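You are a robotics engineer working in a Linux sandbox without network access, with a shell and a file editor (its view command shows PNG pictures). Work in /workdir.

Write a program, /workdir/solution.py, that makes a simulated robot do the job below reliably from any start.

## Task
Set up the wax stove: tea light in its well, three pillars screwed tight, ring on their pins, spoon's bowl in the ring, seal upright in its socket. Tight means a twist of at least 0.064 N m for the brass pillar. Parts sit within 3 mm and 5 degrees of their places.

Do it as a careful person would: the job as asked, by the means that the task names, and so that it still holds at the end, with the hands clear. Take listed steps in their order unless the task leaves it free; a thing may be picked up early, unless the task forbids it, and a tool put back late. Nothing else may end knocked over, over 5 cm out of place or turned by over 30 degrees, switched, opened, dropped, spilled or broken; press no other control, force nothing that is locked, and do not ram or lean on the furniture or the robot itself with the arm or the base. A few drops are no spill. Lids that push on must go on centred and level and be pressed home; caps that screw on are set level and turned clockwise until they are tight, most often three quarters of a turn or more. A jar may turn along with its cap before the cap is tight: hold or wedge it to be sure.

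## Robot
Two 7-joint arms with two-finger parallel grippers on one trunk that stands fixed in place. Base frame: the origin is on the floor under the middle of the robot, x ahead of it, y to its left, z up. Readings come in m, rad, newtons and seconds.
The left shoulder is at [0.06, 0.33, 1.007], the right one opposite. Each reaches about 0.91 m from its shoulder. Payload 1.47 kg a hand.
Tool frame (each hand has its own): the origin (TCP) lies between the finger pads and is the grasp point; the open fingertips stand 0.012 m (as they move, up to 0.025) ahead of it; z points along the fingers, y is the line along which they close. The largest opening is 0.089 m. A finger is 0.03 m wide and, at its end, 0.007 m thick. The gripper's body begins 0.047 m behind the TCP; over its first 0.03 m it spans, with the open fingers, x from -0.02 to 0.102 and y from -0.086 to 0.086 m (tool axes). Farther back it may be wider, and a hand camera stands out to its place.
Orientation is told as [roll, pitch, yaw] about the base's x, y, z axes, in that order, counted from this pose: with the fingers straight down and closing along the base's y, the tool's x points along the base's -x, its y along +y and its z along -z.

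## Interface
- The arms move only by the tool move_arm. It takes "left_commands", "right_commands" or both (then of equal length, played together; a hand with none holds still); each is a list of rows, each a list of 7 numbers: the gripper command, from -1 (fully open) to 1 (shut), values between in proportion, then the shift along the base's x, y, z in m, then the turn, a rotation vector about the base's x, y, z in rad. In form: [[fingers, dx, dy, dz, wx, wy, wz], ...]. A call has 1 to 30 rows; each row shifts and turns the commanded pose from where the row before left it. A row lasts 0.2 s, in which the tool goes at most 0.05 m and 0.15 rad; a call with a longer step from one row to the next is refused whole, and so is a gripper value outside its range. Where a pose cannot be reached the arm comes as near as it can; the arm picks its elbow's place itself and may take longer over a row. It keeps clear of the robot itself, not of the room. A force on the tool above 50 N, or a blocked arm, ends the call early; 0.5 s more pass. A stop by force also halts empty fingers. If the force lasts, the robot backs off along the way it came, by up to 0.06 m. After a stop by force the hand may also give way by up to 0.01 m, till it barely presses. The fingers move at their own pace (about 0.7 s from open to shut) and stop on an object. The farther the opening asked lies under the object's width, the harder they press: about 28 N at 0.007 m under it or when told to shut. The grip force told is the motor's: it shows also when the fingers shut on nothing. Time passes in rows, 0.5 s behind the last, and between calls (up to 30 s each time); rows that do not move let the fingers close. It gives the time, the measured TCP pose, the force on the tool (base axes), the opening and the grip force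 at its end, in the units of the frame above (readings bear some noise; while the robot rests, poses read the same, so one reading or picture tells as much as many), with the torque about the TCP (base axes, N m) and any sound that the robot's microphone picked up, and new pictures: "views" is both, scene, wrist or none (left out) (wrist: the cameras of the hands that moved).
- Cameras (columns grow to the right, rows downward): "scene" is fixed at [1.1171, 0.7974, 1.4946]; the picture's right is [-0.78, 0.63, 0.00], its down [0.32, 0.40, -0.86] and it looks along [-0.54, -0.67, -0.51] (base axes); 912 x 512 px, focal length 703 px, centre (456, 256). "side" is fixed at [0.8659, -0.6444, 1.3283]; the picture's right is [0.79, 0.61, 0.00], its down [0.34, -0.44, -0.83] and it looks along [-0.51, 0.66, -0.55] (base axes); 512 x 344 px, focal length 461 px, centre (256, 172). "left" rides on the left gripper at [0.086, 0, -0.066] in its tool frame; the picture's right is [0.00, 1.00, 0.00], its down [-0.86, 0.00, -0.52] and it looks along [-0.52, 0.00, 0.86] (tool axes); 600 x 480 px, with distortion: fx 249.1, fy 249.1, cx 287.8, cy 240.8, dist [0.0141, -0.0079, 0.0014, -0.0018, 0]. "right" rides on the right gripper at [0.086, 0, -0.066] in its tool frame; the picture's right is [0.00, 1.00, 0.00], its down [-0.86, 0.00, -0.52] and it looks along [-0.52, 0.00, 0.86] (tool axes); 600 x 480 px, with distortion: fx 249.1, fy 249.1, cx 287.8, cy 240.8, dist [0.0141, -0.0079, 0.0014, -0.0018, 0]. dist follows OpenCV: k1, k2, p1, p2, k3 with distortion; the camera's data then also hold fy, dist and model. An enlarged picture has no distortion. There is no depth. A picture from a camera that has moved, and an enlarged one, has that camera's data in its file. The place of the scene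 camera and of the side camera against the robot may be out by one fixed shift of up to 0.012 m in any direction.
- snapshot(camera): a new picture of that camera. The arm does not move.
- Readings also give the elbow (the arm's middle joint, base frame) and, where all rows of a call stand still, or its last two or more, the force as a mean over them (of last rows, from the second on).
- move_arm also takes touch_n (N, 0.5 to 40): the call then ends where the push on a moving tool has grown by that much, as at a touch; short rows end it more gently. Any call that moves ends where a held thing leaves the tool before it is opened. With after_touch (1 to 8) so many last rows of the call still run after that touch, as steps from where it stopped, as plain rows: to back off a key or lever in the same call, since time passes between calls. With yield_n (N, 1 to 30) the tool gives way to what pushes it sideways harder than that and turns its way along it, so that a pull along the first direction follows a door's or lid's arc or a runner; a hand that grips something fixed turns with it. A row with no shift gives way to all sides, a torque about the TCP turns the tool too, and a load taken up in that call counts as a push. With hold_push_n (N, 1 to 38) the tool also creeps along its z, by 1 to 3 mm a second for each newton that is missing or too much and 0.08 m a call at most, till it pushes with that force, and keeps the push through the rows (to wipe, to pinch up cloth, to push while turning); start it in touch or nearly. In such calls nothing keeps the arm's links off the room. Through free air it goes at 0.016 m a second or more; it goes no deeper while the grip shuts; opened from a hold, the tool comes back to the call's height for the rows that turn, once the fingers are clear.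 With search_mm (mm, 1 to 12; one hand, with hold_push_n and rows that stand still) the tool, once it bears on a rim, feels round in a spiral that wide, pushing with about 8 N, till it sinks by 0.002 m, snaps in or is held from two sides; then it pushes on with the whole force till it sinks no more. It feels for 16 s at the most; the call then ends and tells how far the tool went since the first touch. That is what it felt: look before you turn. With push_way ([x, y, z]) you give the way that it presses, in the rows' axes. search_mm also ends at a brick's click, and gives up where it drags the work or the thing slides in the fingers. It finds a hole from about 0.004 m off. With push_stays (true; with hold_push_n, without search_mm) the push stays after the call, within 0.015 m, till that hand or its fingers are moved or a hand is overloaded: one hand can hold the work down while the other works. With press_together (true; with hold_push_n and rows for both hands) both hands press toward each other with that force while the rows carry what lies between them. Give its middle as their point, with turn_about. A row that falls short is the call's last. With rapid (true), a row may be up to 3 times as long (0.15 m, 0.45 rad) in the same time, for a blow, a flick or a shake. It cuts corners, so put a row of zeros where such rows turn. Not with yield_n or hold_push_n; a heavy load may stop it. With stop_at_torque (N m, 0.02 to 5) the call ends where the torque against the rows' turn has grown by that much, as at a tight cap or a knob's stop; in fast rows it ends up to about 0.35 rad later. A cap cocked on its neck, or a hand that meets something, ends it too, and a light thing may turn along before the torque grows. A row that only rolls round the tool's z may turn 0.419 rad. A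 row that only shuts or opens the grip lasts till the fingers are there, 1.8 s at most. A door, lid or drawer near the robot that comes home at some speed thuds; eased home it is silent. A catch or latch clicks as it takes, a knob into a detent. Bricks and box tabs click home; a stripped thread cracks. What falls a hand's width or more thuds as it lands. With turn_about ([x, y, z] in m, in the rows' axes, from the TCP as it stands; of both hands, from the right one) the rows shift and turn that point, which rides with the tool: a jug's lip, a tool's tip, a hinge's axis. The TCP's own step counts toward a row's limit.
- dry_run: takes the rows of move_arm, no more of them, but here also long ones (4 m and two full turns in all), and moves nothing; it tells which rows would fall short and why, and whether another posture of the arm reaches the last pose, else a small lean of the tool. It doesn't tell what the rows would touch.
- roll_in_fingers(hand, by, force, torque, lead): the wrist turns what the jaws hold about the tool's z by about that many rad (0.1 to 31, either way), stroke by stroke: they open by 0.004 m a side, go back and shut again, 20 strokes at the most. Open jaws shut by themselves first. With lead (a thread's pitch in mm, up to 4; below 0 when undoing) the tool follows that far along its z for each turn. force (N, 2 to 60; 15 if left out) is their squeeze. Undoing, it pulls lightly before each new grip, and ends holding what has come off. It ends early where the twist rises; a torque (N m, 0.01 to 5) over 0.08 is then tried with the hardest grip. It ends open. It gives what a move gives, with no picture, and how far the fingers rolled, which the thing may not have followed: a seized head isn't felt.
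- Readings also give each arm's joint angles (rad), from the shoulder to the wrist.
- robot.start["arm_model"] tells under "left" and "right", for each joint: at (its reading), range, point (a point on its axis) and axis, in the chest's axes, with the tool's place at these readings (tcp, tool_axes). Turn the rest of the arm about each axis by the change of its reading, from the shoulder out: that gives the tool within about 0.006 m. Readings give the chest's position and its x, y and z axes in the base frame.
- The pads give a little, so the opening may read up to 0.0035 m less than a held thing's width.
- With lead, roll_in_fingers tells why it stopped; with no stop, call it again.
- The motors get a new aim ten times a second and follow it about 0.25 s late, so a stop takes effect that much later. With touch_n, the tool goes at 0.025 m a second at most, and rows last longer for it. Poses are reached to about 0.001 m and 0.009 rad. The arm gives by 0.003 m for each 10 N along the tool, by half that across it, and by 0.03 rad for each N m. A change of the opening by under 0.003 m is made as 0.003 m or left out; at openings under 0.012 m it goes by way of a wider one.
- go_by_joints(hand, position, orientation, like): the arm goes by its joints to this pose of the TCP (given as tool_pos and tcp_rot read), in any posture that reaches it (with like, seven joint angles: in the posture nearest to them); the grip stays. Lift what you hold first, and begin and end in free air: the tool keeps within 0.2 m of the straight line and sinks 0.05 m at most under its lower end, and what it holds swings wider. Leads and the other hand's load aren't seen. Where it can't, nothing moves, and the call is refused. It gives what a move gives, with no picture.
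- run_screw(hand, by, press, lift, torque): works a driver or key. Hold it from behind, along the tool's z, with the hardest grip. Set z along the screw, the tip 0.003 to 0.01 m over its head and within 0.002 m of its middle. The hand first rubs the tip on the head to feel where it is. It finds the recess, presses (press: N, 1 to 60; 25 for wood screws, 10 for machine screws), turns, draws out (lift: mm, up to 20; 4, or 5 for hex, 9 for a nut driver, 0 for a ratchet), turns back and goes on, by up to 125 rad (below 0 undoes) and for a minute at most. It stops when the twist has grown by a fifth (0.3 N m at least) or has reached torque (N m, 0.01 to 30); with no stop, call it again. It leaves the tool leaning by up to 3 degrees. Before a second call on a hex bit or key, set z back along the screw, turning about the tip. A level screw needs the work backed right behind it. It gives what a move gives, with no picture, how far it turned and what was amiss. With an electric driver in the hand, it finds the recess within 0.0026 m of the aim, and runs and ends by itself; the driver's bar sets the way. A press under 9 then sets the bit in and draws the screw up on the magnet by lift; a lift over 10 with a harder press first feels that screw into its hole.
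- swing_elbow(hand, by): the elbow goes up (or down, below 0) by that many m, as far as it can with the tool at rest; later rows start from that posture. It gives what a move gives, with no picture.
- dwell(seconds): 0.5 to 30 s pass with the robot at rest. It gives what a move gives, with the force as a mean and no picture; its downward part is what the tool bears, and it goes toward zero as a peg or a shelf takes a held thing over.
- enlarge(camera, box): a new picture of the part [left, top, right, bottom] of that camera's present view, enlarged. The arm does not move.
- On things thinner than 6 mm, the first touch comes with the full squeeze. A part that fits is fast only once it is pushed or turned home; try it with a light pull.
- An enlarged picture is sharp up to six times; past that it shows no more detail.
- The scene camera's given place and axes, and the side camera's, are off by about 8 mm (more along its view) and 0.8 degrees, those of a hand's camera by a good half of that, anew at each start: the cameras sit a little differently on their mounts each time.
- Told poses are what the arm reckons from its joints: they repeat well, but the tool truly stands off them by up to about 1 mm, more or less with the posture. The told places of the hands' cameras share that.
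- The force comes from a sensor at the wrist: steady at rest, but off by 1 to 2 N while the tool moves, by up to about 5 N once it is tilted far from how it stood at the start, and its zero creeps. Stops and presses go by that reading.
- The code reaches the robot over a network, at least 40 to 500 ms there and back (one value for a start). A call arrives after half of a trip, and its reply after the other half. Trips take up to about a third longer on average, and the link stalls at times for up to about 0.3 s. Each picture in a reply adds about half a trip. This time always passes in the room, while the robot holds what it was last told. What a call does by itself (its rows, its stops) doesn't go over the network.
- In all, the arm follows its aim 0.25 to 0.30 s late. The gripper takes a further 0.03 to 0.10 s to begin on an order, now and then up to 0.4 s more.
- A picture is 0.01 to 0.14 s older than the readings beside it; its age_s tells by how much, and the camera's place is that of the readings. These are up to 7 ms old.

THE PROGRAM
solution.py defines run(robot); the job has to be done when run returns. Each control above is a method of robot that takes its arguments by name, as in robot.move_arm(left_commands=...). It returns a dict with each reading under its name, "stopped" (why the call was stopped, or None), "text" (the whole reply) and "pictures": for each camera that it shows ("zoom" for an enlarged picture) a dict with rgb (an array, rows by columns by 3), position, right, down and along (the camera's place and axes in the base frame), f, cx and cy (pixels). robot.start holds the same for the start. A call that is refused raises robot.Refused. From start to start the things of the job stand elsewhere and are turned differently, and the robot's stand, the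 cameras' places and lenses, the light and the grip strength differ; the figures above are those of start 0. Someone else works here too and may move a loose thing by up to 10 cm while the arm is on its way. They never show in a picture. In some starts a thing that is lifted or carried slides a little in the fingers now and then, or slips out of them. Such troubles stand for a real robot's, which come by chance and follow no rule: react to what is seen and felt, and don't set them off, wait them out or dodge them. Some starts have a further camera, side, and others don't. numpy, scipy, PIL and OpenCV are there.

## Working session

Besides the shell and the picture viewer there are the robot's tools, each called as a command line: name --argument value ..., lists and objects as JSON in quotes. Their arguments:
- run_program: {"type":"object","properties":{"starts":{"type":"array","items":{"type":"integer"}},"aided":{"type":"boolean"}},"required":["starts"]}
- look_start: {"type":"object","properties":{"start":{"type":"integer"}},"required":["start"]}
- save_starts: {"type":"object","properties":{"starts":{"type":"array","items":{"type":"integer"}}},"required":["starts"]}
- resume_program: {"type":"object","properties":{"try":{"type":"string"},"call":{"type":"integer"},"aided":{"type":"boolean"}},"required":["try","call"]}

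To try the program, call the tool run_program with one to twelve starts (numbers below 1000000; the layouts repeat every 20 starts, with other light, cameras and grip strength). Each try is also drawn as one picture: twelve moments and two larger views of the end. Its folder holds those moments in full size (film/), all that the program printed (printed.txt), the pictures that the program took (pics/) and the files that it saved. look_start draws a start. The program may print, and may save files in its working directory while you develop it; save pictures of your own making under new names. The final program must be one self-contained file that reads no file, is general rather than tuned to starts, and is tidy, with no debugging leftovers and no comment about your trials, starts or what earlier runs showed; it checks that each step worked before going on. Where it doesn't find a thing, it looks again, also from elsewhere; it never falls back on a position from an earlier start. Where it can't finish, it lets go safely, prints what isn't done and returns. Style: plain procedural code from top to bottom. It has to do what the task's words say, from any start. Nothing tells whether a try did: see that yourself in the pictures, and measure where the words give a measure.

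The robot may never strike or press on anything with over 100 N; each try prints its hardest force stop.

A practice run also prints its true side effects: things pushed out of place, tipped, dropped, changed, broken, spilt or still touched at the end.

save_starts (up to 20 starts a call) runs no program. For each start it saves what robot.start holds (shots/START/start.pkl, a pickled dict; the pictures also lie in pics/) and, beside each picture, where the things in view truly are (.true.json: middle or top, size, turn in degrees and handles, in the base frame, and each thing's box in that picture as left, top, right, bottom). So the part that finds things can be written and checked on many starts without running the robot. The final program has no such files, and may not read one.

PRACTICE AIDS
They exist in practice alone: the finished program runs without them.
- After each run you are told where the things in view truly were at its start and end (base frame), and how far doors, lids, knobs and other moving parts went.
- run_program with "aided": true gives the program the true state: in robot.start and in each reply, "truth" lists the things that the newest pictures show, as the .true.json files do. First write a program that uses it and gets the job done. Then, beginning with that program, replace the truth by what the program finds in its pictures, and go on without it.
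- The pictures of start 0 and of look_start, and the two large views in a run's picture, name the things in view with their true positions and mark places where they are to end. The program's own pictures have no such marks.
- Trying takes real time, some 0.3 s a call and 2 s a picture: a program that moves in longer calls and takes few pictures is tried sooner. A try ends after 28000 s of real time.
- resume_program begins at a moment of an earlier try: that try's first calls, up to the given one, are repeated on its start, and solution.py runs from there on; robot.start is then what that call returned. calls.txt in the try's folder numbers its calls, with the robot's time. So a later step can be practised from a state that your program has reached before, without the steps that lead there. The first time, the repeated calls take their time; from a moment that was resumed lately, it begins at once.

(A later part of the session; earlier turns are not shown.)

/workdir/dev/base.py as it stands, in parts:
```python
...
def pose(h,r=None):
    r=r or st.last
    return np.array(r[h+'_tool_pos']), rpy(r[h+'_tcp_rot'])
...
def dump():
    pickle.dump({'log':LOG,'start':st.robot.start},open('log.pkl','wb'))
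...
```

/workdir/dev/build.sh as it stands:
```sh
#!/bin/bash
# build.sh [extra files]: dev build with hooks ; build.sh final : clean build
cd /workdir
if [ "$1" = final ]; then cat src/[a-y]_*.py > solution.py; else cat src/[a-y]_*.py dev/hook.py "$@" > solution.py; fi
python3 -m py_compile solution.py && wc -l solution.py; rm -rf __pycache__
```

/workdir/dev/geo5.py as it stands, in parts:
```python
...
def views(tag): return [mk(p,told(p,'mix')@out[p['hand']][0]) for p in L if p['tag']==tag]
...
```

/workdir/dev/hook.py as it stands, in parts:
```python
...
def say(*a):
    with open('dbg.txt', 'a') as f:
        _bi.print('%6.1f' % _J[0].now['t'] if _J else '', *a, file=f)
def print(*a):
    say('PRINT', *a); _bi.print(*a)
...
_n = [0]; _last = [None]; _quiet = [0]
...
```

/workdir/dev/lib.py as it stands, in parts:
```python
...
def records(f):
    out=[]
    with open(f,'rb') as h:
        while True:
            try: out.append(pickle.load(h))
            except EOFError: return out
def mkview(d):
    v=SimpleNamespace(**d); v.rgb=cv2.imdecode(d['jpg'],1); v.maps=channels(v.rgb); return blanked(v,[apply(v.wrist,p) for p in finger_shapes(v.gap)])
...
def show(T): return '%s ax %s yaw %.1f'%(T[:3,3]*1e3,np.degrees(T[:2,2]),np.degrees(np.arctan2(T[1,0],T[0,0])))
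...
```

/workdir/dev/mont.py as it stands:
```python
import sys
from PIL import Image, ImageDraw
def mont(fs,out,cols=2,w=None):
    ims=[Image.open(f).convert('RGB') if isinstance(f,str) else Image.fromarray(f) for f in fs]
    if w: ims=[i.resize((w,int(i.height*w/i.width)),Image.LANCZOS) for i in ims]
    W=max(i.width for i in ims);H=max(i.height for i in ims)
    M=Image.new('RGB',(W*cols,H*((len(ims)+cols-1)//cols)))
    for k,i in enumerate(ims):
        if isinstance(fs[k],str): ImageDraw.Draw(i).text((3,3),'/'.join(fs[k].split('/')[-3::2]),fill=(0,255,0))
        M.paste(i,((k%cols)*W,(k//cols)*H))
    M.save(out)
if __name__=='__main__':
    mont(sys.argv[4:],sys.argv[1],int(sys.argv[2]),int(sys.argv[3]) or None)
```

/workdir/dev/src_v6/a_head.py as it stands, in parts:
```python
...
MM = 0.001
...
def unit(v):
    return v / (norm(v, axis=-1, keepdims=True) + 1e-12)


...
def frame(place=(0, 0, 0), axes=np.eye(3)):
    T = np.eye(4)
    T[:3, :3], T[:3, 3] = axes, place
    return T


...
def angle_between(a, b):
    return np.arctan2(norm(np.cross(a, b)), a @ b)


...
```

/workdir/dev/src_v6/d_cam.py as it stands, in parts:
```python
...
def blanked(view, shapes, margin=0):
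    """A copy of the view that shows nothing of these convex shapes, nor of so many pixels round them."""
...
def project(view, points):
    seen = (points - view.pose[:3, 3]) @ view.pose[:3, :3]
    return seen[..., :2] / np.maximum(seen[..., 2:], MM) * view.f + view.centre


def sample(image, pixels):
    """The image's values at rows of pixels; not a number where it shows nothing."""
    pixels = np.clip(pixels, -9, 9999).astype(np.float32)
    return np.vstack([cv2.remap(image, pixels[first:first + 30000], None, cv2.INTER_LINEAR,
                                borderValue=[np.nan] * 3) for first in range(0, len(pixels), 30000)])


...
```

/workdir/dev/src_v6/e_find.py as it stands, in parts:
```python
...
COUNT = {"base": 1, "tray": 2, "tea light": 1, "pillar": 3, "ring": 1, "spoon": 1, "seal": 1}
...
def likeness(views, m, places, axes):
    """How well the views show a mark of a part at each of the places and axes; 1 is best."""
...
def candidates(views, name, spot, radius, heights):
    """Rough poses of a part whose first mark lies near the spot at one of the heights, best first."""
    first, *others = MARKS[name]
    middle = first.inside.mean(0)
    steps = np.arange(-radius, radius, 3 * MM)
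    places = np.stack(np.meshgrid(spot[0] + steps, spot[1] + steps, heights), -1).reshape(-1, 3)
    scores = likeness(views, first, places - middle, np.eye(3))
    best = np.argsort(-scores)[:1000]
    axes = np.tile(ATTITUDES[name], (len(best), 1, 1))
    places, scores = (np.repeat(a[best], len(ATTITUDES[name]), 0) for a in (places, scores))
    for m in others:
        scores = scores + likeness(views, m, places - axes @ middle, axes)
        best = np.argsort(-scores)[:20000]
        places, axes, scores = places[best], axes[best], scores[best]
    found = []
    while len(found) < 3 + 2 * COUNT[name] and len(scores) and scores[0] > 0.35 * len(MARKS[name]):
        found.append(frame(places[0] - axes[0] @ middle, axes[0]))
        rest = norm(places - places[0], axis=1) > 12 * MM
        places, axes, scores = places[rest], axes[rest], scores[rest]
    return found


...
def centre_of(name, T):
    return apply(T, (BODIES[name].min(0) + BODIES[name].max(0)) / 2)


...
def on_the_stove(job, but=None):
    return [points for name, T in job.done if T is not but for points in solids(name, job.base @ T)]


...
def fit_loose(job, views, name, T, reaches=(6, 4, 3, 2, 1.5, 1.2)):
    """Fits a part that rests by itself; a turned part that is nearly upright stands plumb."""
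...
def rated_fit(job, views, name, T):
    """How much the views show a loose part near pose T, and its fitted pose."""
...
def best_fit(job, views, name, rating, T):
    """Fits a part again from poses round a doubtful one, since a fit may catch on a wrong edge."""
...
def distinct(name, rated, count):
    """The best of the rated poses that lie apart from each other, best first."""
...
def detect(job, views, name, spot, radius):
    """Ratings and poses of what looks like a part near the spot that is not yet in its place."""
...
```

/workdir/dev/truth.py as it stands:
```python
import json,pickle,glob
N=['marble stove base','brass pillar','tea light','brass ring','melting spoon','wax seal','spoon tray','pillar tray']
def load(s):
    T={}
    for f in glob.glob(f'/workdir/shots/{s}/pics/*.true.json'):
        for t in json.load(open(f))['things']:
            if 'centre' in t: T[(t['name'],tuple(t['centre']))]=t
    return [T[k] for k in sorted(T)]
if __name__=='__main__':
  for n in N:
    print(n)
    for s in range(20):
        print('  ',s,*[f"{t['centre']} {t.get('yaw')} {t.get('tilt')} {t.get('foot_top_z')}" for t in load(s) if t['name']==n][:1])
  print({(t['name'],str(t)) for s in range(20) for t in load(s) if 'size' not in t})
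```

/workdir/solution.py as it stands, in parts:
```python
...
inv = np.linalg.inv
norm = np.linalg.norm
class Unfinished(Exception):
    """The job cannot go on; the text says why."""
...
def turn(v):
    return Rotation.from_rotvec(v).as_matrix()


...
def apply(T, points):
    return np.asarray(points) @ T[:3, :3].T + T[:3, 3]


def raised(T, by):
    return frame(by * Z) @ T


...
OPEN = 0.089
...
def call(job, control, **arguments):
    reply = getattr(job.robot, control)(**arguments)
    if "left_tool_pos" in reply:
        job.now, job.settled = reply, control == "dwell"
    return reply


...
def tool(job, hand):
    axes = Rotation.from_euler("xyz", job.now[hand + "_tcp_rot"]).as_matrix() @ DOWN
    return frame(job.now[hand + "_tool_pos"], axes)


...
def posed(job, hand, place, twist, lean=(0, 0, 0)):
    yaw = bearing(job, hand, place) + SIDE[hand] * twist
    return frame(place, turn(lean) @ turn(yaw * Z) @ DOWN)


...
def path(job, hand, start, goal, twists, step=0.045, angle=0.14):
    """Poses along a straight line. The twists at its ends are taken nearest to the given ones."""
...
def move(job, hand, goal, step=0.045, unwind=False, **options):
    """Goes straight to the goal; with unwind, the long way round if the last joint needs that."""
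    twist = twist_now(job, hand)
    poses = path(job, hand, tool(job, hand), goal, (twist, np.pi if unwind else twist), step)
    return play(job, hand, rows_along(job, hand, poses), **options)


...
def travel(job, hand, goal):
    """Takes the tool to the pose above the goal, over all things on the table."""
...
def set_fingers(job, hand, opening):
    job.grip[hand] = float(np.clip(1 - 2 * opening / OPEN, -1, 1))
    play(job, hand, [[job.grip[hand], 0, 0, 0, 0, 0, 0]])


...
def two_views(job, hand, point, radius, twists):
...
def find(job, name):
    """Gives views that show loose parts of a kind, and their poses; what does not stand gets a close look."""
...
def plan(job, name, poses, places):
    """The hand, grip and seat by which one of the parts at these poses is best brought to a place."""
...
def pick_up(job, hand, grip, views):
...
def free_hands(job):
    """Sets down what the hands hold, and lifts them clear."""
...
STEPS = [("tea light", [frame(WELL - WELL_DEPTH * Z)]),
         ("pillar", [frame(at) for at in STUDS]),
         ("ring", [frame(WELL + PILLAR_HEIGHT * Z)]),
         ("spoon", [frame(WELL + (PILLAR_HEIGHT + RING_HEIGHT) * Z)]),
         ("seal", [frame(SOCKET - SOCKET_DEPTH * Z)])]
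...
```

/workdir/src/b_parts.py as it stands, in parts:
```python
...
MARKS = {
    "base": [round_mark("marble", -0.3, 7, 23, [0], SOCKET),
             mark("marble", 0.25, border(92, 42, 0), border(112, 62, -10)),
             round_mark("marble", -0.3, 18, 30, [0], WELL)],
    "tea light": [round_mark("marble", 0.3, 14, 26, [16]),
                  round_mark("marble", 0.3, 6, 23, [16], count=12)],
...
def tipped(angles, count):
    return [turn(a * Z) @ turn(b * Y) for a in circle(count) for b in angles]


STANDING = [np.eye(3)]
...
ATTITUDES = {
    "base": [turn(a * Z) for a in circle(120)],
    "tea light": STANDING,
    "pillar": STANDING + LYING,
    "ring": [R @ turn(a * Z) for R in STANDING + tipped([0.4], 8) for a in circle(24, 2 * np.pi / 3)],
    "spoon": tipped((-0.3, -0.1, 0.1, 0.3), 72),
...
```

```bash
cd /workdir; cp solution.py dev/solution_v6_clean.py
cat > dev/ends.py <<'E'
# ends.py file : lines "start bx by bz byaw | tea xyz | ring xyz | spoon xyz yaw | seal xyz | 3 pillars xyz" in mm
import sys,numpy as np
for l in open(sys.argv[1]):
    v=[float(x) for x in l.replace('|',' ').split()]; s=int(v[0]); b=np.array(v[1:4]); a=np.radians(v[4])
    R=np.array([[np.cos(a),-np.sin(a),0],[np.sin(a),np.cos(a),0],[0,0,1]]); P=lambda i:np.array(v[i:i+3])
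    sp=P(11)-42.5*np.array([np.cos(np.radians(v[14])),np.sin(np.radians(v[14])),0])
    studs=[np.array([-42+29*np.cos(t),29*np.sin(t),36]) for t in np.radians([90,210,330])]
    E=[R.T@(p-b)-w for p,w in ((P(5),[-42,0,10]),(P(8),[-42,0,61]),(sp,[-42,0,63]),(P(15),[58,0,39]))]
    E+=[min((R.T@(P(i)-b)-w for w in studs),key=np.linalg.norm) for i in (18,21,24)]
    print(s,' '.join('%s %.1f'%(n,np.linalg.norm(e)) for n,e in zip(('tea','ring','spoon','seal','p','p','p'),E)))
E
cat > /tmp/e30.txt <<'E'
200 605 -43 776 142 | 638 -69 787 | 638 -69 837 | 660 -104 839 -58 | 558 -7 815 | 666 -73 812 627 -42 812 620 -92 811
201 626 -49 774 -47 | 597 -19 784 | 597 -18 835 | 564 6 837 143 | 666 -91 813 | 569 -11 810 604 -47 810 618 1 810
202 459 138 774 12 | 419 129 784 | 418 129 835 | 376 126 837 -177 | 516 150 813 | 446 120 810 412 157 810 397 109 810
204 609 53 774 -94 | 612 94 784 | 612 95 835 | 630 134 837 64 | 604 -5 813 | 596 71 810 641 93 810 600 121 810
206 541 142 776 -8 | 499 148 785 | 498 148 836 | 456 147 837 -178 | 597 134 816 | 472 137 810 521 130 811 502 177 811
209 609 -25 775 -94 | 612 17 785 | 611 17 836 | 598 59 838 106 | 604 -82 814 | 595 -7 810 641 15 811 599 43 810
210 480 81 774 -153 | 517 100 784 | 517 99 835 | 560 105 837 7 | 428 55 813 | 534 124 810 489 101 810 531 74 810
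212 504 41 774 -73 | 492 81 784 | 492 81 835 | 466 116 837 127 | 521 -15 813 | 485 53 810 470 101 810 519 90 810
213 465 -102 774 -165 | 506 -91 784 | 506 -90 835 | 549 -94 837 -5 | 409 -117 813 | 526 -70 810 514 -119 810 478 -83 810
215 575 120 774 136 | 606 91 784 | 605 90 835 | 625 53 837 -63 | 533 161 813 | 585 70 810 597 119 810 633 84 810
216 473 107 774 -148 | 508 130 784 | 509 129 835 | 550 124 837 -8 | 423 77 813 | 524 105 810 479 129 810 522 155 810
218 564 -67 774 24 | 526 -84 784 | 525 -84 835 | 487 -100 837 -157 | 617 -44 813 | 508 -107 810 554 -87 810 514 -57 810
E
python3 dev/ends.py /tmp/e30.txt; grep -h roll_in runs/030_start200/calls.txt | cut -c1-200; for r in runs/030*; do echo -n "${r:9}: by22=$(grep -c 'roll_in.*22' $r/calls.txt)/$(grep -c roll_in $r/calls.txt) search=$(grep -c search_mm $r/calls.txt)  "; done; head -5 runs/030_start200/calls.txt | cut -c1-200
```

```text
200 tea 1.0 ring 0.2 spoon 1.1 seal 1.3 p 0.8 p 0.2 p 1.1
201 tea 0.8 ring 0.5 spoon 1.4 seal 0.6 p 1.3 p 0.5 p 0.8
202 tea 1.1 ring 0.3 spoon 1.2 seal 0.3 p 0.6 p 0.6 p 1.1
204 tea 0.9 ring 0.1 spoon 1.1 seal 1.0 p 0.3 p 0.2 p 0.8
206 tea 1.1 ring 1.7 spoon 2.3 seal 1.8 p 2.1 p 1.6 p 1.8
209 tea 0.1 ring 0.9 spoon 2.5 seal 1.3 p 1.2 p 0.2 p 1.0
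210 tea 0.4 ring 1.1 spoon 0.5 seal 0.5 p 0.9 p 0.8 p 0.5
212 tea 0.3 ring 0.3 spoon 0.9 seal 0.5 p 0.2 p 0.5 p 0.6
213 tea 0.5 ring 1.2 spoon 1.4 seal 0.0 p 0.6 p 0.9 p 0.8
215 tea 0.8 ring 0.9 spoon 0.5 seal 0.8 p 0.1 p 0.4 p 0.4
216 tea 1.0 ring 0.5 spoon 1.0 seal 1.1 p 0.3 p 1.0 p 0.3
218 tea 0.4 ring 0.6 spoon 0.8 seal 0.6 p 0.8 p 0.5 p 0.6
136 293.2 s roll_in_fingers
137 304.1 s roll_in_fingers
185 436.6 s roll_in_fingers
186 455.7 s roll_in_fingers
187 466.9 s roll_in_fingers
246 619.0 s roll_in_fingers
247 638.7 s roll_in_fingers
248 649.6 s roll_in_fingers
start200: by22=0/8 search=0  start201: by22=0/7 search=0  start202: by22=0/9 search=0  start204: by22=0/6 search=0  start206: by22=0/6 search=0  start209: by22=0/6 search=0  start210: by22=0/7 search=0  start212: by22=0/6 search=0  start213: by22=0/6 search=0  start215: by22=0/6 search=0  start216: by22=0/6 search=0  start218: by22=0/8 search=0  1 3.5 s move_arm
2 10.3 s move_arm
3 11.8 s move_arm
4 13.0 s dwell
5 13.2 s enlarge
```

View /workdir/runs/030_start206/film.png

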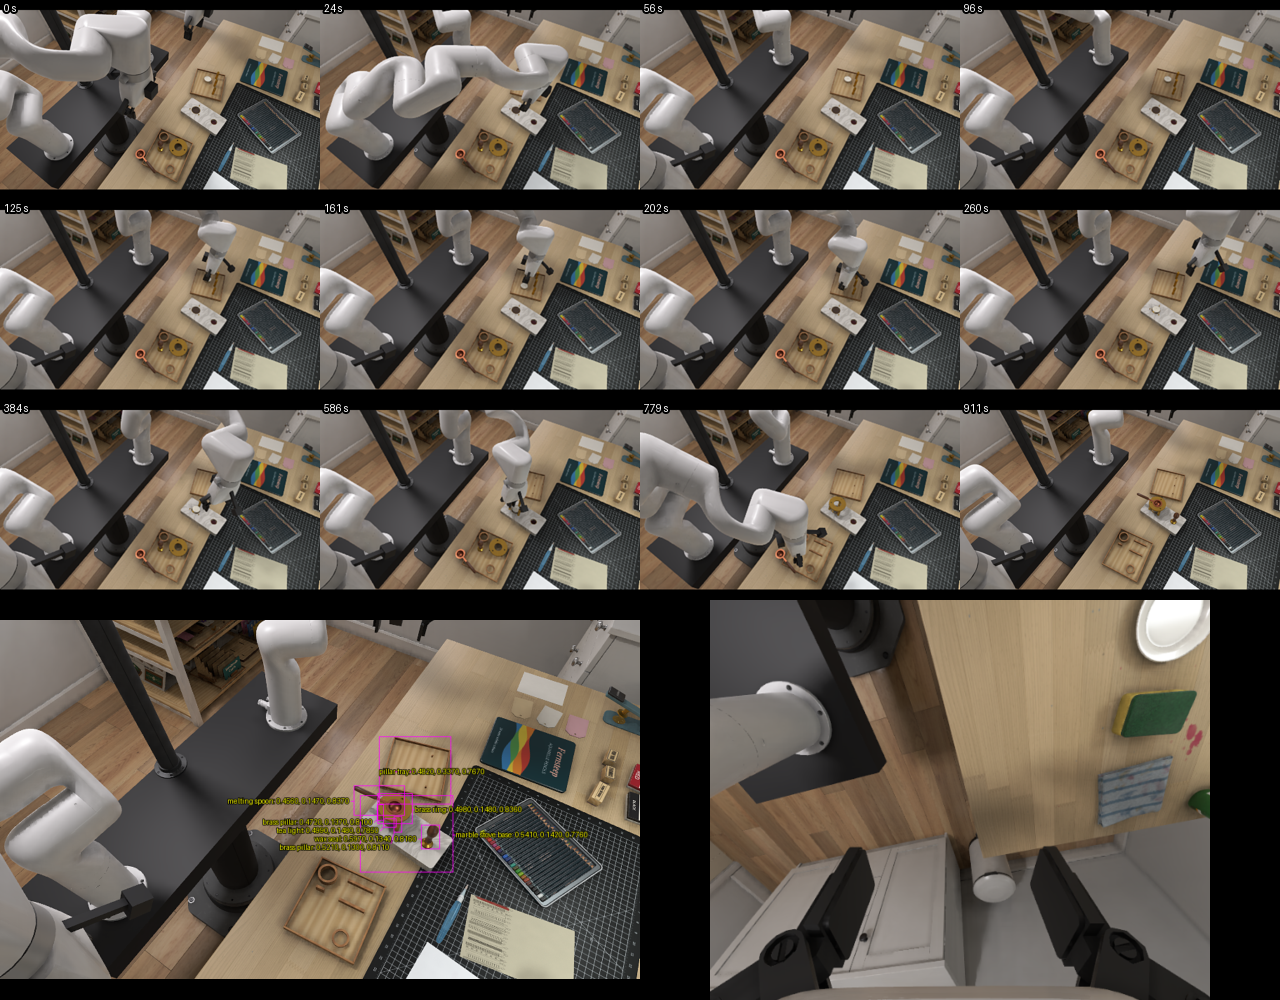

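```bash
cd /workdir; grep -h roll_in runs/029_start122/dbg.txt | sed 's/F \[.*j7 [^ ]* //' | cut -c1-260; echo; grep -h "roll_in.*by=0.5" runs/029*/dbg.txt | sed 's/.*j7 [^ ]* //' | sed 's/rolled: \(.\..\).*/rolled \1/' | sort | uniq -c; echo;  grep -h "roll_in.*by=22" runs/029*/dbg.txt | sed 's/.*j7 [^ ]* //; s/rolled: \([0-9]*\).*/rolled \1/' | sort | uniq -c
```

```text
 313.0 #131 roll_in_fingers l by=22 force=15 torque=0.085 lead=0.8 [446.  120.3 826.1]  fingers rolled: 18.326 strokes: 7
 332.4 #132 roll_in_fingers l by=22 force=15 torque=0.085 lead=0.8 [446.1 120.2 826.1] the twist at the wrist rose to the torque asked for fingers rolled: 0.367 strokes: 2
 344.0 #133 roll_in_fingers l by=0.5 force=15 torque=0.1 [446.2 120.1 826.1] the twist at the wrist rose to the torque asked for fingers rolled: 0.017 strokes: 2
 479.0 #175 roll_in_fingers l by=22 force=15 torque=0.085 lead=0.8 [411.2 157.2 826. ]  fingers rolled: 18.326 strokes: 7
 498.1 #176 roll_in_fingers l by=22 force=15 torque=0.085 lead=0.8 [411.1 157.5 825.9] the twist at the wrist rose to the torque asked for fingers rolled: 0.367 strokes: 2
 509.1 #177 roll_in_fingers l by=0.5 force=15 torque=0.1 [411.2 157.6 825.8] the twist at the wrist rose to the torque asked for fingers rolled: 0.017 strokes: 2
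 647.4 #225 roll_in_fingers l by=22 force=15 torque=0.085 lead=0.8 [396.5 109.3 825.6]  fingers rolled: 18.5 strokes: 7
 666.4 #226 roll_in_fingers l by=22 force=15 torque=0.085 lead=0.8 [396.  109.5 825.8] the twist at the wrist rose to the torque asked for fingers rolled: 0.035 strokes: 2
 677.5 #227 roll_in_fingers l by=0.5 force=15 torque=0.1 [396.  109.5 825.7] the twist at the wrist rose to the torque asked for fingers rolled: 0.035 strokes: 2

      1  fingers rolled 0.5
     35 the twist at the wrist rose to the torque asked for fingers rolled 0.0

      7  fingers rolled 18
      7 the twist at the wrist rose to the torque asked for fingers rolled 0
     14 the twist at the wrist rose to the torque asked for fingers rolled 17
     15 the twist at the wrist rose to the torque asked for fingers rolled 18
```

```bash
cd /workdir; for r in 026_start112 026_start119; do grep "DROP\|PRINT\|FOUND\|BRING" runs/$r/dbg.txt | tail -5 | cut -c1-200; grep "detect tea\|detect ring" runs/$r/dbg.txt | tail -22 | head -8 | cut -c1-200; done; cat > /tmp/t.py <<'E'
exec(open('dev/lib.py').read())
ims=[]
for run,name in (('026_start112','tea light'),('026_start119','brass ring')):
    R=records('runs/'+run+'/views.pkl'); S=records('runs/'+run+'/states.pkl'); n0=S[-1][0]
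    R=[d for d in R if d['n']>n0][:2]
    for d in R:
        v=mkview(d); t=[t for t in d['truth'] if t['name']==name][0]; p=project(v,np.array(t['centre']))
        k=2.5; ims.append(cv2.warpAffine(cv2.cvtColor(v.rgb,cv2.COLOR_BGR2RGB),np.array([[k,0,200-k*p[0]],[0,k,200-k*p[1]]]),(400,400),flags=cv2.INTER_CUBIC)); print(run,d['n'],t)
cv2.imwrite('/tmp/o.png',np.hstack(ims))
E
python3 /tmp/t.py
```

```text
  86.9 FOUND tea light [([0.508, 0.34, 0.775], 0)]
 109.7 DROP tea light travel 0.66
 113.1 PRINT Setback: the tea light left the fingers
 113.1 BRING tea light after call 71
 474.9 PRINT Stopped: the tea light is nowhere to be seen. Not done: tea light, pillar, ring, spoon, seal
 271.1    detect ring [146, 149] 0.8s 
 284.8    detect tea light [152, 155] 0.3s 
 295.9    detect tea light [158, 161] 0.7s r0.30 [448.9 108.4 764.5] ax [ 9.8 -4. ] yaw 0.0 ERR [-32.7 -47.1  -5.6] t138
 295.9    detect ring [158, 161] 1.4s r0.93 [ 526.7 -149.6  779.2] ax [ 0.4 -1.2] yaw -85.6 ERR [-0.2 -0.7 -0.3] t0
 310.2    detect tea light [164, 167] 0.2s 
 323.9    detect tea light [171, 174] 1.1s r0.32 [481.1 152.9 764.6] ax [6.7 4.4] yaw -0.8 ERR [-1.  -1.5 -5.5] t138
 323.9    detect ring [171, 174] 1.2s 
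 336.7    detect tea light [177, 180] 0.2s 
 800.3 FOUND ring [([0.651, -0.111, 0.783], 0)]
 821.2 DROP ring travel 0.90
 826.0 PRINT Setback: the ring left the fingers
 826.8 BRING ring after call 360
1108.0 PRINT Stopped: the ring is nowhere to be seen. Not done: ring, spoon, seal
 382.5    detect ring [188, 191] 1.4s r0.90 [ 651.6 -109.8  780.3] ax [-0.6  0.2] yaw -77.5 ERR [0.6 1.2 0.8] t0
 546.5    detect ring [246, 249] 1.6s r0.90 [ 651.4 -110.   780.3] ax [-0.2  0.1] yaw 42.3 ERR [0.3 1.  0.8] t0
 566.7    detect ring [253, 256] 2.9s r0.80 [ 650.6 -112.7  779.1] ax [-0.1 -0.1] yaw 42.1 ERR [-0.4 -1.7 -0.4] t0
 601.7    detect ring [266, 269] 2.3s 
 641.5    detect ring [288, 291] 1.7s 
 786.8    detect ring [333, 336] 1.8s r0.89 [ 650.6 -112.6  778.3] ax [-0.4  0.2] yaw -77.6 ERR [-0.4 -1.6 -1.2] t0
 800.3    detect ring [339, 342] 1.5s r0.96 [ 650.4 -112.3  778.2] ax [-0.1  0.4] yaw -77.7 ERR [-0.6 -1.3 -1.3] t0
 841.0    detect ring [364, 367] 1.9s 
026_start112 75 {'name': 'tea light', 'centre': [0.483, 0.155, 0.778], 'size': [0.038, 0.038, 0.016], 'yaw': -92.0, 'tilt': 138, 'foot_top_z': [0.757, 0.8]}
026_start112 78 {'name': 'tea light', 'centre': [0.483, 0.155, 0.778], 'size': [0.038, 0.038, 0.016], 'yaw': -92.0, 'tilt': 138, 'foot_top_z': [0.757, 0.8]}
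026_start119 364 {'name': 'brass ring', 'centre': [0.633, 0.021, 0.82], 'size': [0.077, 0.077, 0.007], 'yaw': -156.0, 'tilt': 70, 'foot_top_z': [0.769, 0.87]}
026_start119 367 {'name': 'brass ring', 'centre': [0.633, 0.021, 0.82], 'size': [0.077, 0.077, 0.007], 'yaw': -156.0, 'tilt': 70, 'foot_top_z': [0.769, 0.87]}
```

View /tmp/o.png

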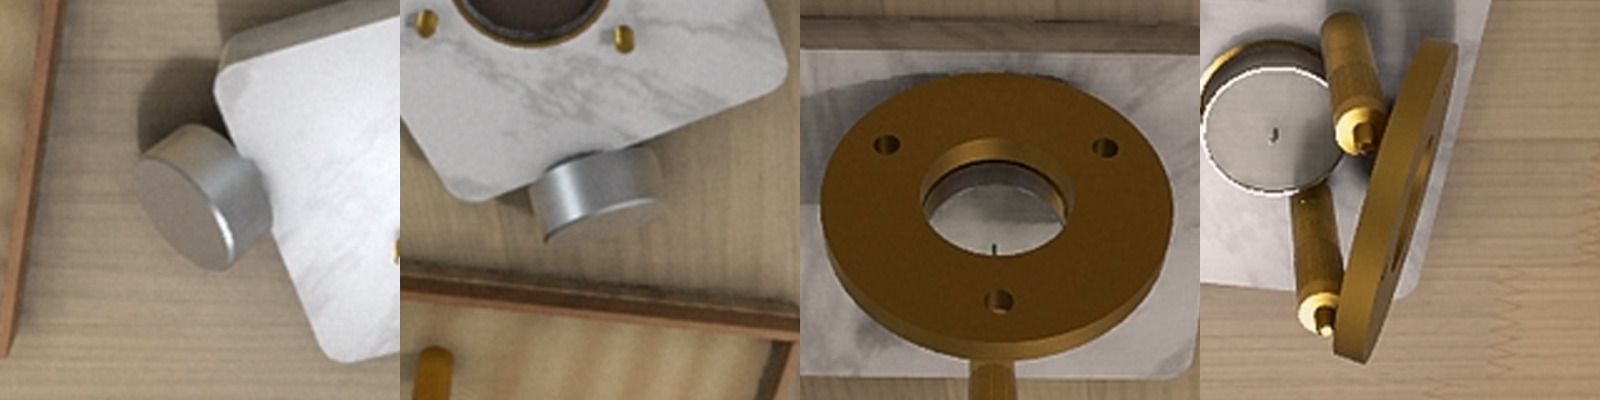

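```bash
cd /workdir
cat > /tmp/c.py <<'E'
def candidates(views, name, spot, radius, heights, tilts=STANDING):
    """Rough poses of a part whose first mark lies near the spot at one of the heights, best first."""
    first, *others = MARKS[name]
    middle, attitudes = first.inside.mean(0), np.array(ATTITUDES[name])
    steps = np.arange(-radius, radius, 3 * MM)
    places = np.stack(np.meshgrid(spot[0] + steps, spot[1] + steps, heights), -1).reshape(-1, 3)
    scores = np.array([likeness(views, first, places - tilt @ middle, tilt) for tilt in tilts])
    tilt, place = np.unravel_index(np.argpartition(-scores, 1000, None)[:1000], scores.shape)
    axes = (np.array(tilts)[tilt, None] @ attitudes).reshape(-1, 3, 3)
    places, scores = (np.repeat(a, len(attitudes), 0) for a in (places[place], scores[tilt, place]))
    for m in others:
        scores = scores + likeness(views, m, places - axes @ middle, axes)
        best = np.argsort(-scores)[:20000]
        places, axes, scores = places[best], axes[best], scores[best]
    found = []
    while len(found) < 3 + 2 * COUNT[name] and len(scores) and scores[0] > 0.35 * len(MARKS[name]):
        found.append(frame(places[0] - axes[0] @ middle, axes[0]))
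        print('   cand %.2f'%scores[0],show(found[-1]))
        rest = norm(places - places[0], axis=1) > 12 * MM
        places, axes, scores = places[rest], axes[rest], scores[rest]
    return found
E
cat > /tmp/t.py <<'E'
exec(open('dev/lib.py').read()); exec(open('/tmp/c.py').read())
import time,re
run='runs/026_start119'; job=SimpleNamespace(**records(run+'/states.pkl')[-1][1]); R={d['n']:d for d in records(run+'/views.pkl')}
P=[(int(m[1]),int(m[2])) for m in (re.search(r'detect ring \[(\d+), (\d+)\]',l) for l in open(run+'/dbg.txt')) if m and int(m[1])>360]
c=np.array([.633,.021,.82]); print(P)
for ns in P[:3]:
    V=[mkview(R[n]) for n in ns]; print(ns,[project(v,c).round() for v in V]); t=time.process_time()
    C=candidates(V,'ring',c+[.01,.02,0],.16,job.table+np.arange(29,72,6)*MM,tipped((0.8,1.25),12))
    print('%.1fs'%(time.process_time()-t))
    for r,T in [best_fit(job,V,'ring',*x) for x in distinct('ring',[rated_fit(job,V,'ring',T) for T in C],2)]: print('%.2f'%r,show(T),(centre_of('ring',T)-c)*1e3,np.degrees(angle_between(T[:3,2],Z)))
E
python3 /tmp/t.py
```

```text
[(364, 367), (372, 375), (379, 382), (385, 388), (392, 395), (400, 403), (407, 410), (414, 417), (420, 423), (427, 430), (433, 436), (440, 443), (446, 449), (453, 456), (460, 463)]
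(364, 367) [array([300., 231.]), array([349., 276.])]
   cand 2.05 [630.27  40.12 793.46] ax [ 22.31 -50.08] yaw 30.9
   cand 1.97 [628.07  40.73 807.29] ax [ 15.78 -55.06] yaw 16.1
   cand 1.67 [632.73  34.12 817.46] ax [-22.31 -50.08] yaw -169.1
   cand 1.62 [636.    22.98 832.05] ax [ -0.   -57.12] yaw -0.8
   cand 1.51 [639.    22.98 820.05] ax [ -0.   -57.12] yaw 12.3
4.6s
0.29 [634.42  24.91 819.34] ax [ -7.46 -53.31] yaw -156.1 [0.96 0.65 0.54] 69.96309775559061
(372, 375) [array([321., 337.]), array([395., 218.])]
   cand 1.85 [636.28  47.07 819.62] ax [-26.87  15.78] yaw 113.9
   cand 1.57 [640.69  15.21 813.29] ax [-13.86  55.57] yaw -173.3
   cand 1.54 [632.75  48.68 811.29] ax [-47.09  27.19] yaw -144.2
   cand 1.50 [643.69  15.21 801.29] ax [-13.86  55.57] yaw 51.6
   cand 1.47 [635.3   27.34 805.46] ax [ 5.72 54.53] yaw -165.2
4.3s
(379, 382) [array([499., 182.]), array([149., 102.])]
   cand 1.87 [649.35  43.49 802.62] ax [-35.59  20.55] yaw -127.0
   cand 1.76 [640.88  45.69 813.62] ax [-15.38  27.1 ] yaw 100.6
   cand 1.72 [651.13  44.69 792.39] ax [-50.19  10.76] yaw -114.1
   cand 1.62 [636.66  54.3  811.46] ax [-54.53   5.72] yaw 3.0
   cand 1.62 [633.04  51.51 826.05] ax [-49.46  28.56] yaw -116.2
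4.5s
```

```bash
cd /workdir; cat > /tmp/t.py <<'E'
exec(open('dev/lib.py').read()); exec(open('/tmp/c.py').read())
import time,re
run='runs/026_start119'; job=SimpleNamespace(**records(run+'/states.pkl')[-1][1]); R={d['n']:d for d in records(run+'/views.pkl')}
P=[(int(m[1]),int(m[2])) for m in (re.search(r'detect ring \[(\d+), (\d+)\]',l) for l in open(run+'/dbg.txt')) if m and int(m[1])>360]
c=np.array([.633,.021,.82]); V=[mkview(R[n]) for n in P[0]]
C=candidates(V,'ring',c+[.01,.02,0],.16,job.table+np.arange(29,72,6)*MM,tipped((0.8,1.25),12))
r,T=max([best_fit(job,V,'ring',*x) for x in distinct('ring',[rated_fit(job,V,'ring',T) for T in C],2)],key=lambda x:x[0])
pickle.dump(T,open('/tmp/T119.pkl','wb')); ims=[]
for ns in P:
    for n in ns:
        v=mkview(R[n])
        if not np.isfinite(sample(v.maps['light'],project(v,c[None,None]))).all(): continue
        b=blanked(v,on_the_stove(job),1)
        print(n,'facing %.2f'%(unit(v.pose[:3,3]-c)@T[:3,2]),'q %.2f'%fit_loose(job,[v],'ring',T)[1],[np.array([likeness([w],m,T[None,:3,3],T[None,:3,:3])[0] for m in MARKS['ring']]) for w in (v,b)])
E
python3 /tmp/t.py | grep -v cand
```

```text
364 facing 0.76 q 0.92 [array([1.  , 1.  , 0.72]), array([1.  , 0.  , 0.48])]
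367 facing 0.08 q 0.88 [array([ 0.03, -0.78, -0.01]), array([ 0.03, -0.78, -0.01])]
372 facing 0.38 q 0.83 [array([0.86, 0.83, 0.01]), array([1.  , 0.65, 0.09])]
375 facing -0.13 q 0.87 [array([0.5 , 0.23, 0.2 ]), array([0.66, 0.23, 0.2 ])]
379 facing 0.25 q 0.77 [array([ 0.61, -0.67,  0.72]), array([ 0.77, -0.67,  0.72])]
382 facing 0.12 q 0.87 [array([ 0.26, -0.91, -0.02]), array([ 0.26, -0.91, -0.02])]
392 facing 0.39 q 0.88 [array([0.9 , 0.48, 0.17]), array([0.89, 0.4 , 0.19])]
395 facing 0.69 q 0.93 [array([1.  , 0.95, 0.03]), array([0.71, 0.18, 0.2 ])]
420 facing 0.31 q 0.70 [array([ 0.85,  0.16, -0.26]), array([ 1.  ,  0.16, -0.18])]
423 facing 0.84 q 0.80 [array([ 0.88,  1.  , -0.37]), array([ 0.71,  0.  , -0.48])]
427 facing -0.25 q 1.00 [array([ 0.7 ,  0.5 , -0.15]), array([ 0.94,  0.5 , -0.01])]
430 facing -0.47 q 0.81 [array([ 0.59,  0.53, -0.48]), array([0.41, 0.35, 0.  ])]
433 facing -0.48 q 0.97 [array([0.71, 0.51, 0.35]), array([0.74, 0.57, 0.03])]
436 facing -0.46 q 1.00 [array([0.47, 0.41, 0.17]), array([0.23, 0.41, 0.  ])]
446 facing 0.95 q 0.68 [array([ 1.  ,  1.  , -0.56]), array([0.54, 0.  , 0.  ])]
```

```bash
cd /workdir; grep -h "FOUND tea" runs/016*/dbg.txt runs/026*/dbg.txt | cut -c14-70 | tr '\n' ' '; echo; cat > /tmp/t.py <<'E'
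exec(open('dev/lib.py').read())
import time,re
for run in sorted(glob.glob('runs/029*'))[:8]:
    S=records(run+'/states.pkl'); s=[s for s in S if len(s[1]['done'])==1][0]; job=SimpleNamespace(**s[1]); P=job.base@job.done[0][1]; job.done=[]
    R=records(run+'/views.pkl'); V=[mkview(d) for d in R if d['n']<=s[0]][-2:]
    print(run[9:],[v.n for v in V],['%.2f e%.1f'%(r,1e3*norm(T[:3,3]-P[:3,3])) for r,T in detect(job,V,'tea light',P[:3,3]+[.01,.01,0],.1)],np.array([likeness(V,m,P[None,:3,3],P[None,:3,:3])[0] for m in MARKS['tea light']]),'q %.2f'%fit_loose(job,V,'tea light',P)[1])
E
python3 /tmp/t.py
```

```text
tea light [([0.587, 0.295, 0.767], 0)] tea light [([0.541, 0.19, 0.768], 0)] tea light [([0.54, 0.191, 0.767], 0)] tea light [([0.447, 0.309, 0.775], 0)] tea light [([0.526, 0.347, 0.775], 0)] tea light [([0.553, 0.387, 0.775], 0)] tea light [([0.689, 0.284, 0.768], 0)] tea light [([0.468, 0.358, 0.775], 0)] tea light [([0.49, 0.221, 0.767], 0)] tea light [([0.558, 0.371, 0.775], 0)] tea light [([0.542, 0.305, 0.775], 0)] tea light [([0.541, 0.304, 0.775], 0)] tea light [([0.505, 0.237, 0.775], 0)] tea light [([0.617, 0.088, 0.767], 0)] tea light [([0.577, 0.132, 0.767], 0)] tea light [([0.481, 0.248, 0.775], 0)] tea light [([0.515, 0.183, 0.775], 0)] tea light [([0.482, 0.38, 0.775], 0)] tea light [([0.692, 0.125, 0.768], 0)] tea light [([0.508, 0.34, 0.775], 0)] tea light [([0.41, 0.162, 0.775], 0)] tea light [([0.571, 0.287, 0.767], 0)] tea light [([0.603, 0.367, 0.775], 0)] tea light [([0.61, 0.245, 0.767], 0)] 
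start120 [95, 98] ['0.52 e1.1'] [0.6  0.77] q 0.70
start122 [93, 96] ['0.45 e1.4'] [0.61 0.74] q 0.65
start123 [89, 92] ['0.45 e1.0'] [0.57 0.62] q 0.74
start124 [89, 92] ['0.43 e1.6'] [0.65 0.76] q 0.52
start125 [87, 90] ['0.51 e1.5'] [0.65 0.77] q 0.58
start127 [87, 90] ['0.47 e0.4'] [0.66 0.75] q 0.69
start128 [113, 116] ['0.40 e0.3'] [0.49 0.62] q 0.67
start129 [87, 90] ['0.45 e1.5'] [0.69 0.8 ] q 0.50
```

```bash
cd /workdir; for r in runs/011* runs/014* runs/015* runs/029* runs/027* runs/028*; do grep -B3 "left the fingers" $r/dbg.txt | grep " #" | awk -v r=${r:5} '{printf "%s %s %s %s %s %s %s %s | ", r,$2,$3,$5,$6,$7,$8,$9}'; grep -h "left the fingers" $r/dbg.txt | cut -c22-40 | tr '\n' ' '; grep -q "left the fingers" $r/dbg.txt && echo; done | sed 's/F \[[^|]*//g' | cut -c1-330; grep -B1 "DROP" -L runs/016*/dbg.txt
```

```text
011_start43 #155 mv1 [568. 385.7 812.4] | 011_start43 #157 mv4 [567.3 386. 918.1] |  the pillar left th 
011_start45 #266 mv1 [ 529.2 -378.2 792.5] F | 011_start45 #268 mv4 [ 529. -377.6 894.4] F | 011_start45 #804 mv1 [644.5 -24.2 861.3] | 011_start45 #806 mv4 [643.6 -23.8 951.7] |  the spoon left the  the seal left the  
015_start56 #193 mv4 [481.3 304.6 919.2] | 015_start56 #194 mv5 [521.2 162.8 919.5] |  the pillar left th 
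015_start58 #270 mv3 [ 616.6 -273.4 892.1] F | 015_start58 #271 mv16 [525.4 -84.2 892.1] |  the ring left the  
015_start65 #288 mv4 [ 529.8 -376.7 806.1] F | 015_start65 #289 mv4 [ 530. -376.6 905.7] F |  the spoon left the 
029_start123 #250 mv1 [550.4 -63.4 792.5] | 029_start123 #252 mv4 [550.7 -63.9 810.6] |  the ring left the  
029_start124 #199 mv4 [592.3 264.1 920.3] | 029_start124 #200 mv5 [597.9 121.1 921.1] | 029_start124 #283 mv4 [ 607.1 -144. 807.8] F | 029_start124 #284 mv3 [ 607.5 -143.9 892. ] |  the pillar left th  the ring left the  
029_start129 #249 mv3 [ 538.1 -197.6 890.2] F | 029_start129 #250 mv17 [ 570.2 -102.4 890. ] | 029_start129 #417 mv4 [ 561.9 -129.3 808.7] F | 029_start129 #418 mv3 [ 562.2 -129.5 892.9] F |  the ring left the   the ring left the  
029_start139 #66 mv1 [611.2 364.7 797.8] | 029_start139 #68 mv4 [610.6 364.5 812.3] |  the tea light left 
027_start109 #253 mv4 [508. 6.9 906.6] | 027_start109 #254 mv16 [500.8 12.3 905.6] |  the pillar left th 
```

```bash
cd /workdir; cat > dev/tea.py <<'E'

# ---- DEV: pictures of a dropped tea light
def assemble(job):
    start = int(_os.getcwd().split('start')[-1].split('_')[0].split('/')[0]); rng = np.random.default_rng(start)
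    kinds = [['slab', 'studs', 'edge', 'tumble'], ['slab', 'edge', 'tumble'], ['studs', 'tumble'], ['slab', 'tumble', 'tumble']][start % 4]
    poses = None; name = 'tea light'
    for _ in range(8):
        if not kinds: break
        try:
            free_hands(job)
            views, poses = find(job, name) if poses is None else (views, poses)
            hand, grip, seat = plan(job, name, poses, STEPS[0][1]); poses = None
            pick_up(job, hand, grip, views); kind = kinds.pop(0)
            u = rng.uniform(-1, 1, 2); s = rng.choice([-1, 1])
            at = {'slab': [15 + 8 * u[0], 28 * u[1]], 'studs': [-42 + 25 * u[0], 25 * u[1]], 'edge': [60 * u[0], s * (53 + 4 * u[1])], 'tumble': [10 + 30 * u[0], s * (40 + 60 * abs(u[1]))]}[kind]
            p = apply(job.base, np.r_[at, 0] * MM); P = tool(job, hand); P[:3, 3] = p + .03 * Z
            travel(job, hand, P)
            if kind == 'tumble':
                lean = rng.uniform(1.1, 1.5) * unit(np.cross(p - job.shoulder[hand], Z))
                Q = posed(job, hand, p + .1 * Z, np.pi, lean); Q = min((posed(job, hand, p + .11 * Z, t, lean) for t in (0.3, np.pi)), key=lambda Q: -Q[2, 0])
                move(job, hand, raised(tool(job, hand), .08), unwind=True); move(job, hand, raised(Q, .08), unwind=True); move(job, hand, Q, .02, touch_n=3)
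            job.load[hand] = None; set_fingers(job, hand, OPEN if kind == 'tumble' else .046); call(job, 'dwell', seconds=1.5)
            if kind == 'tumble': move(job, hand, raised(tool(job, hand), .08))
            views = two_views(job, hand, np.r_[p[:2], job.table + .02], .16, (1.0, 2.7))
            t = [t for t in _last[0]['truth'] if t['name'] == name][0]; c = np.array(t['centre'])
            close = two_views(job, hand, c, .055, (1.0, 2.7)); other = two_views(job, hand, c + [.03, -.02, 0], .16, (1.9, 3.6))
            say('SAMPLE', kind, [v.n for v in views + close + other], t['centre'], t['tilt'], (apply(inv(job.base), c) * 1e3).round())
            with open('states.pkl', 'ab') as f: _pk.dump((_n[0], {k: v for k, v in vars(job).items() if k not in ('robot', 'now', 'lens')}, dict(job.lens) if not _os.path.getsize('states.pkl') else None), f)
            if t['tilt'] > 40: break
            T, q = fit_loose(job, close, name, frame(c - .008 * Z, turn(.14 * X) if t['tilt'] > 6 else np.eye(3))); views = close; poses = [T]; job.loose[name] = [T]
        except Setback as e:
            print('Setback', e); poses = None
        except Exception as e:
            print('ERR', repr(e)); break
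    raise Unfinished('data')
E
dev/build.sh dev/tea.py
```

```text
1626 solution.py
```

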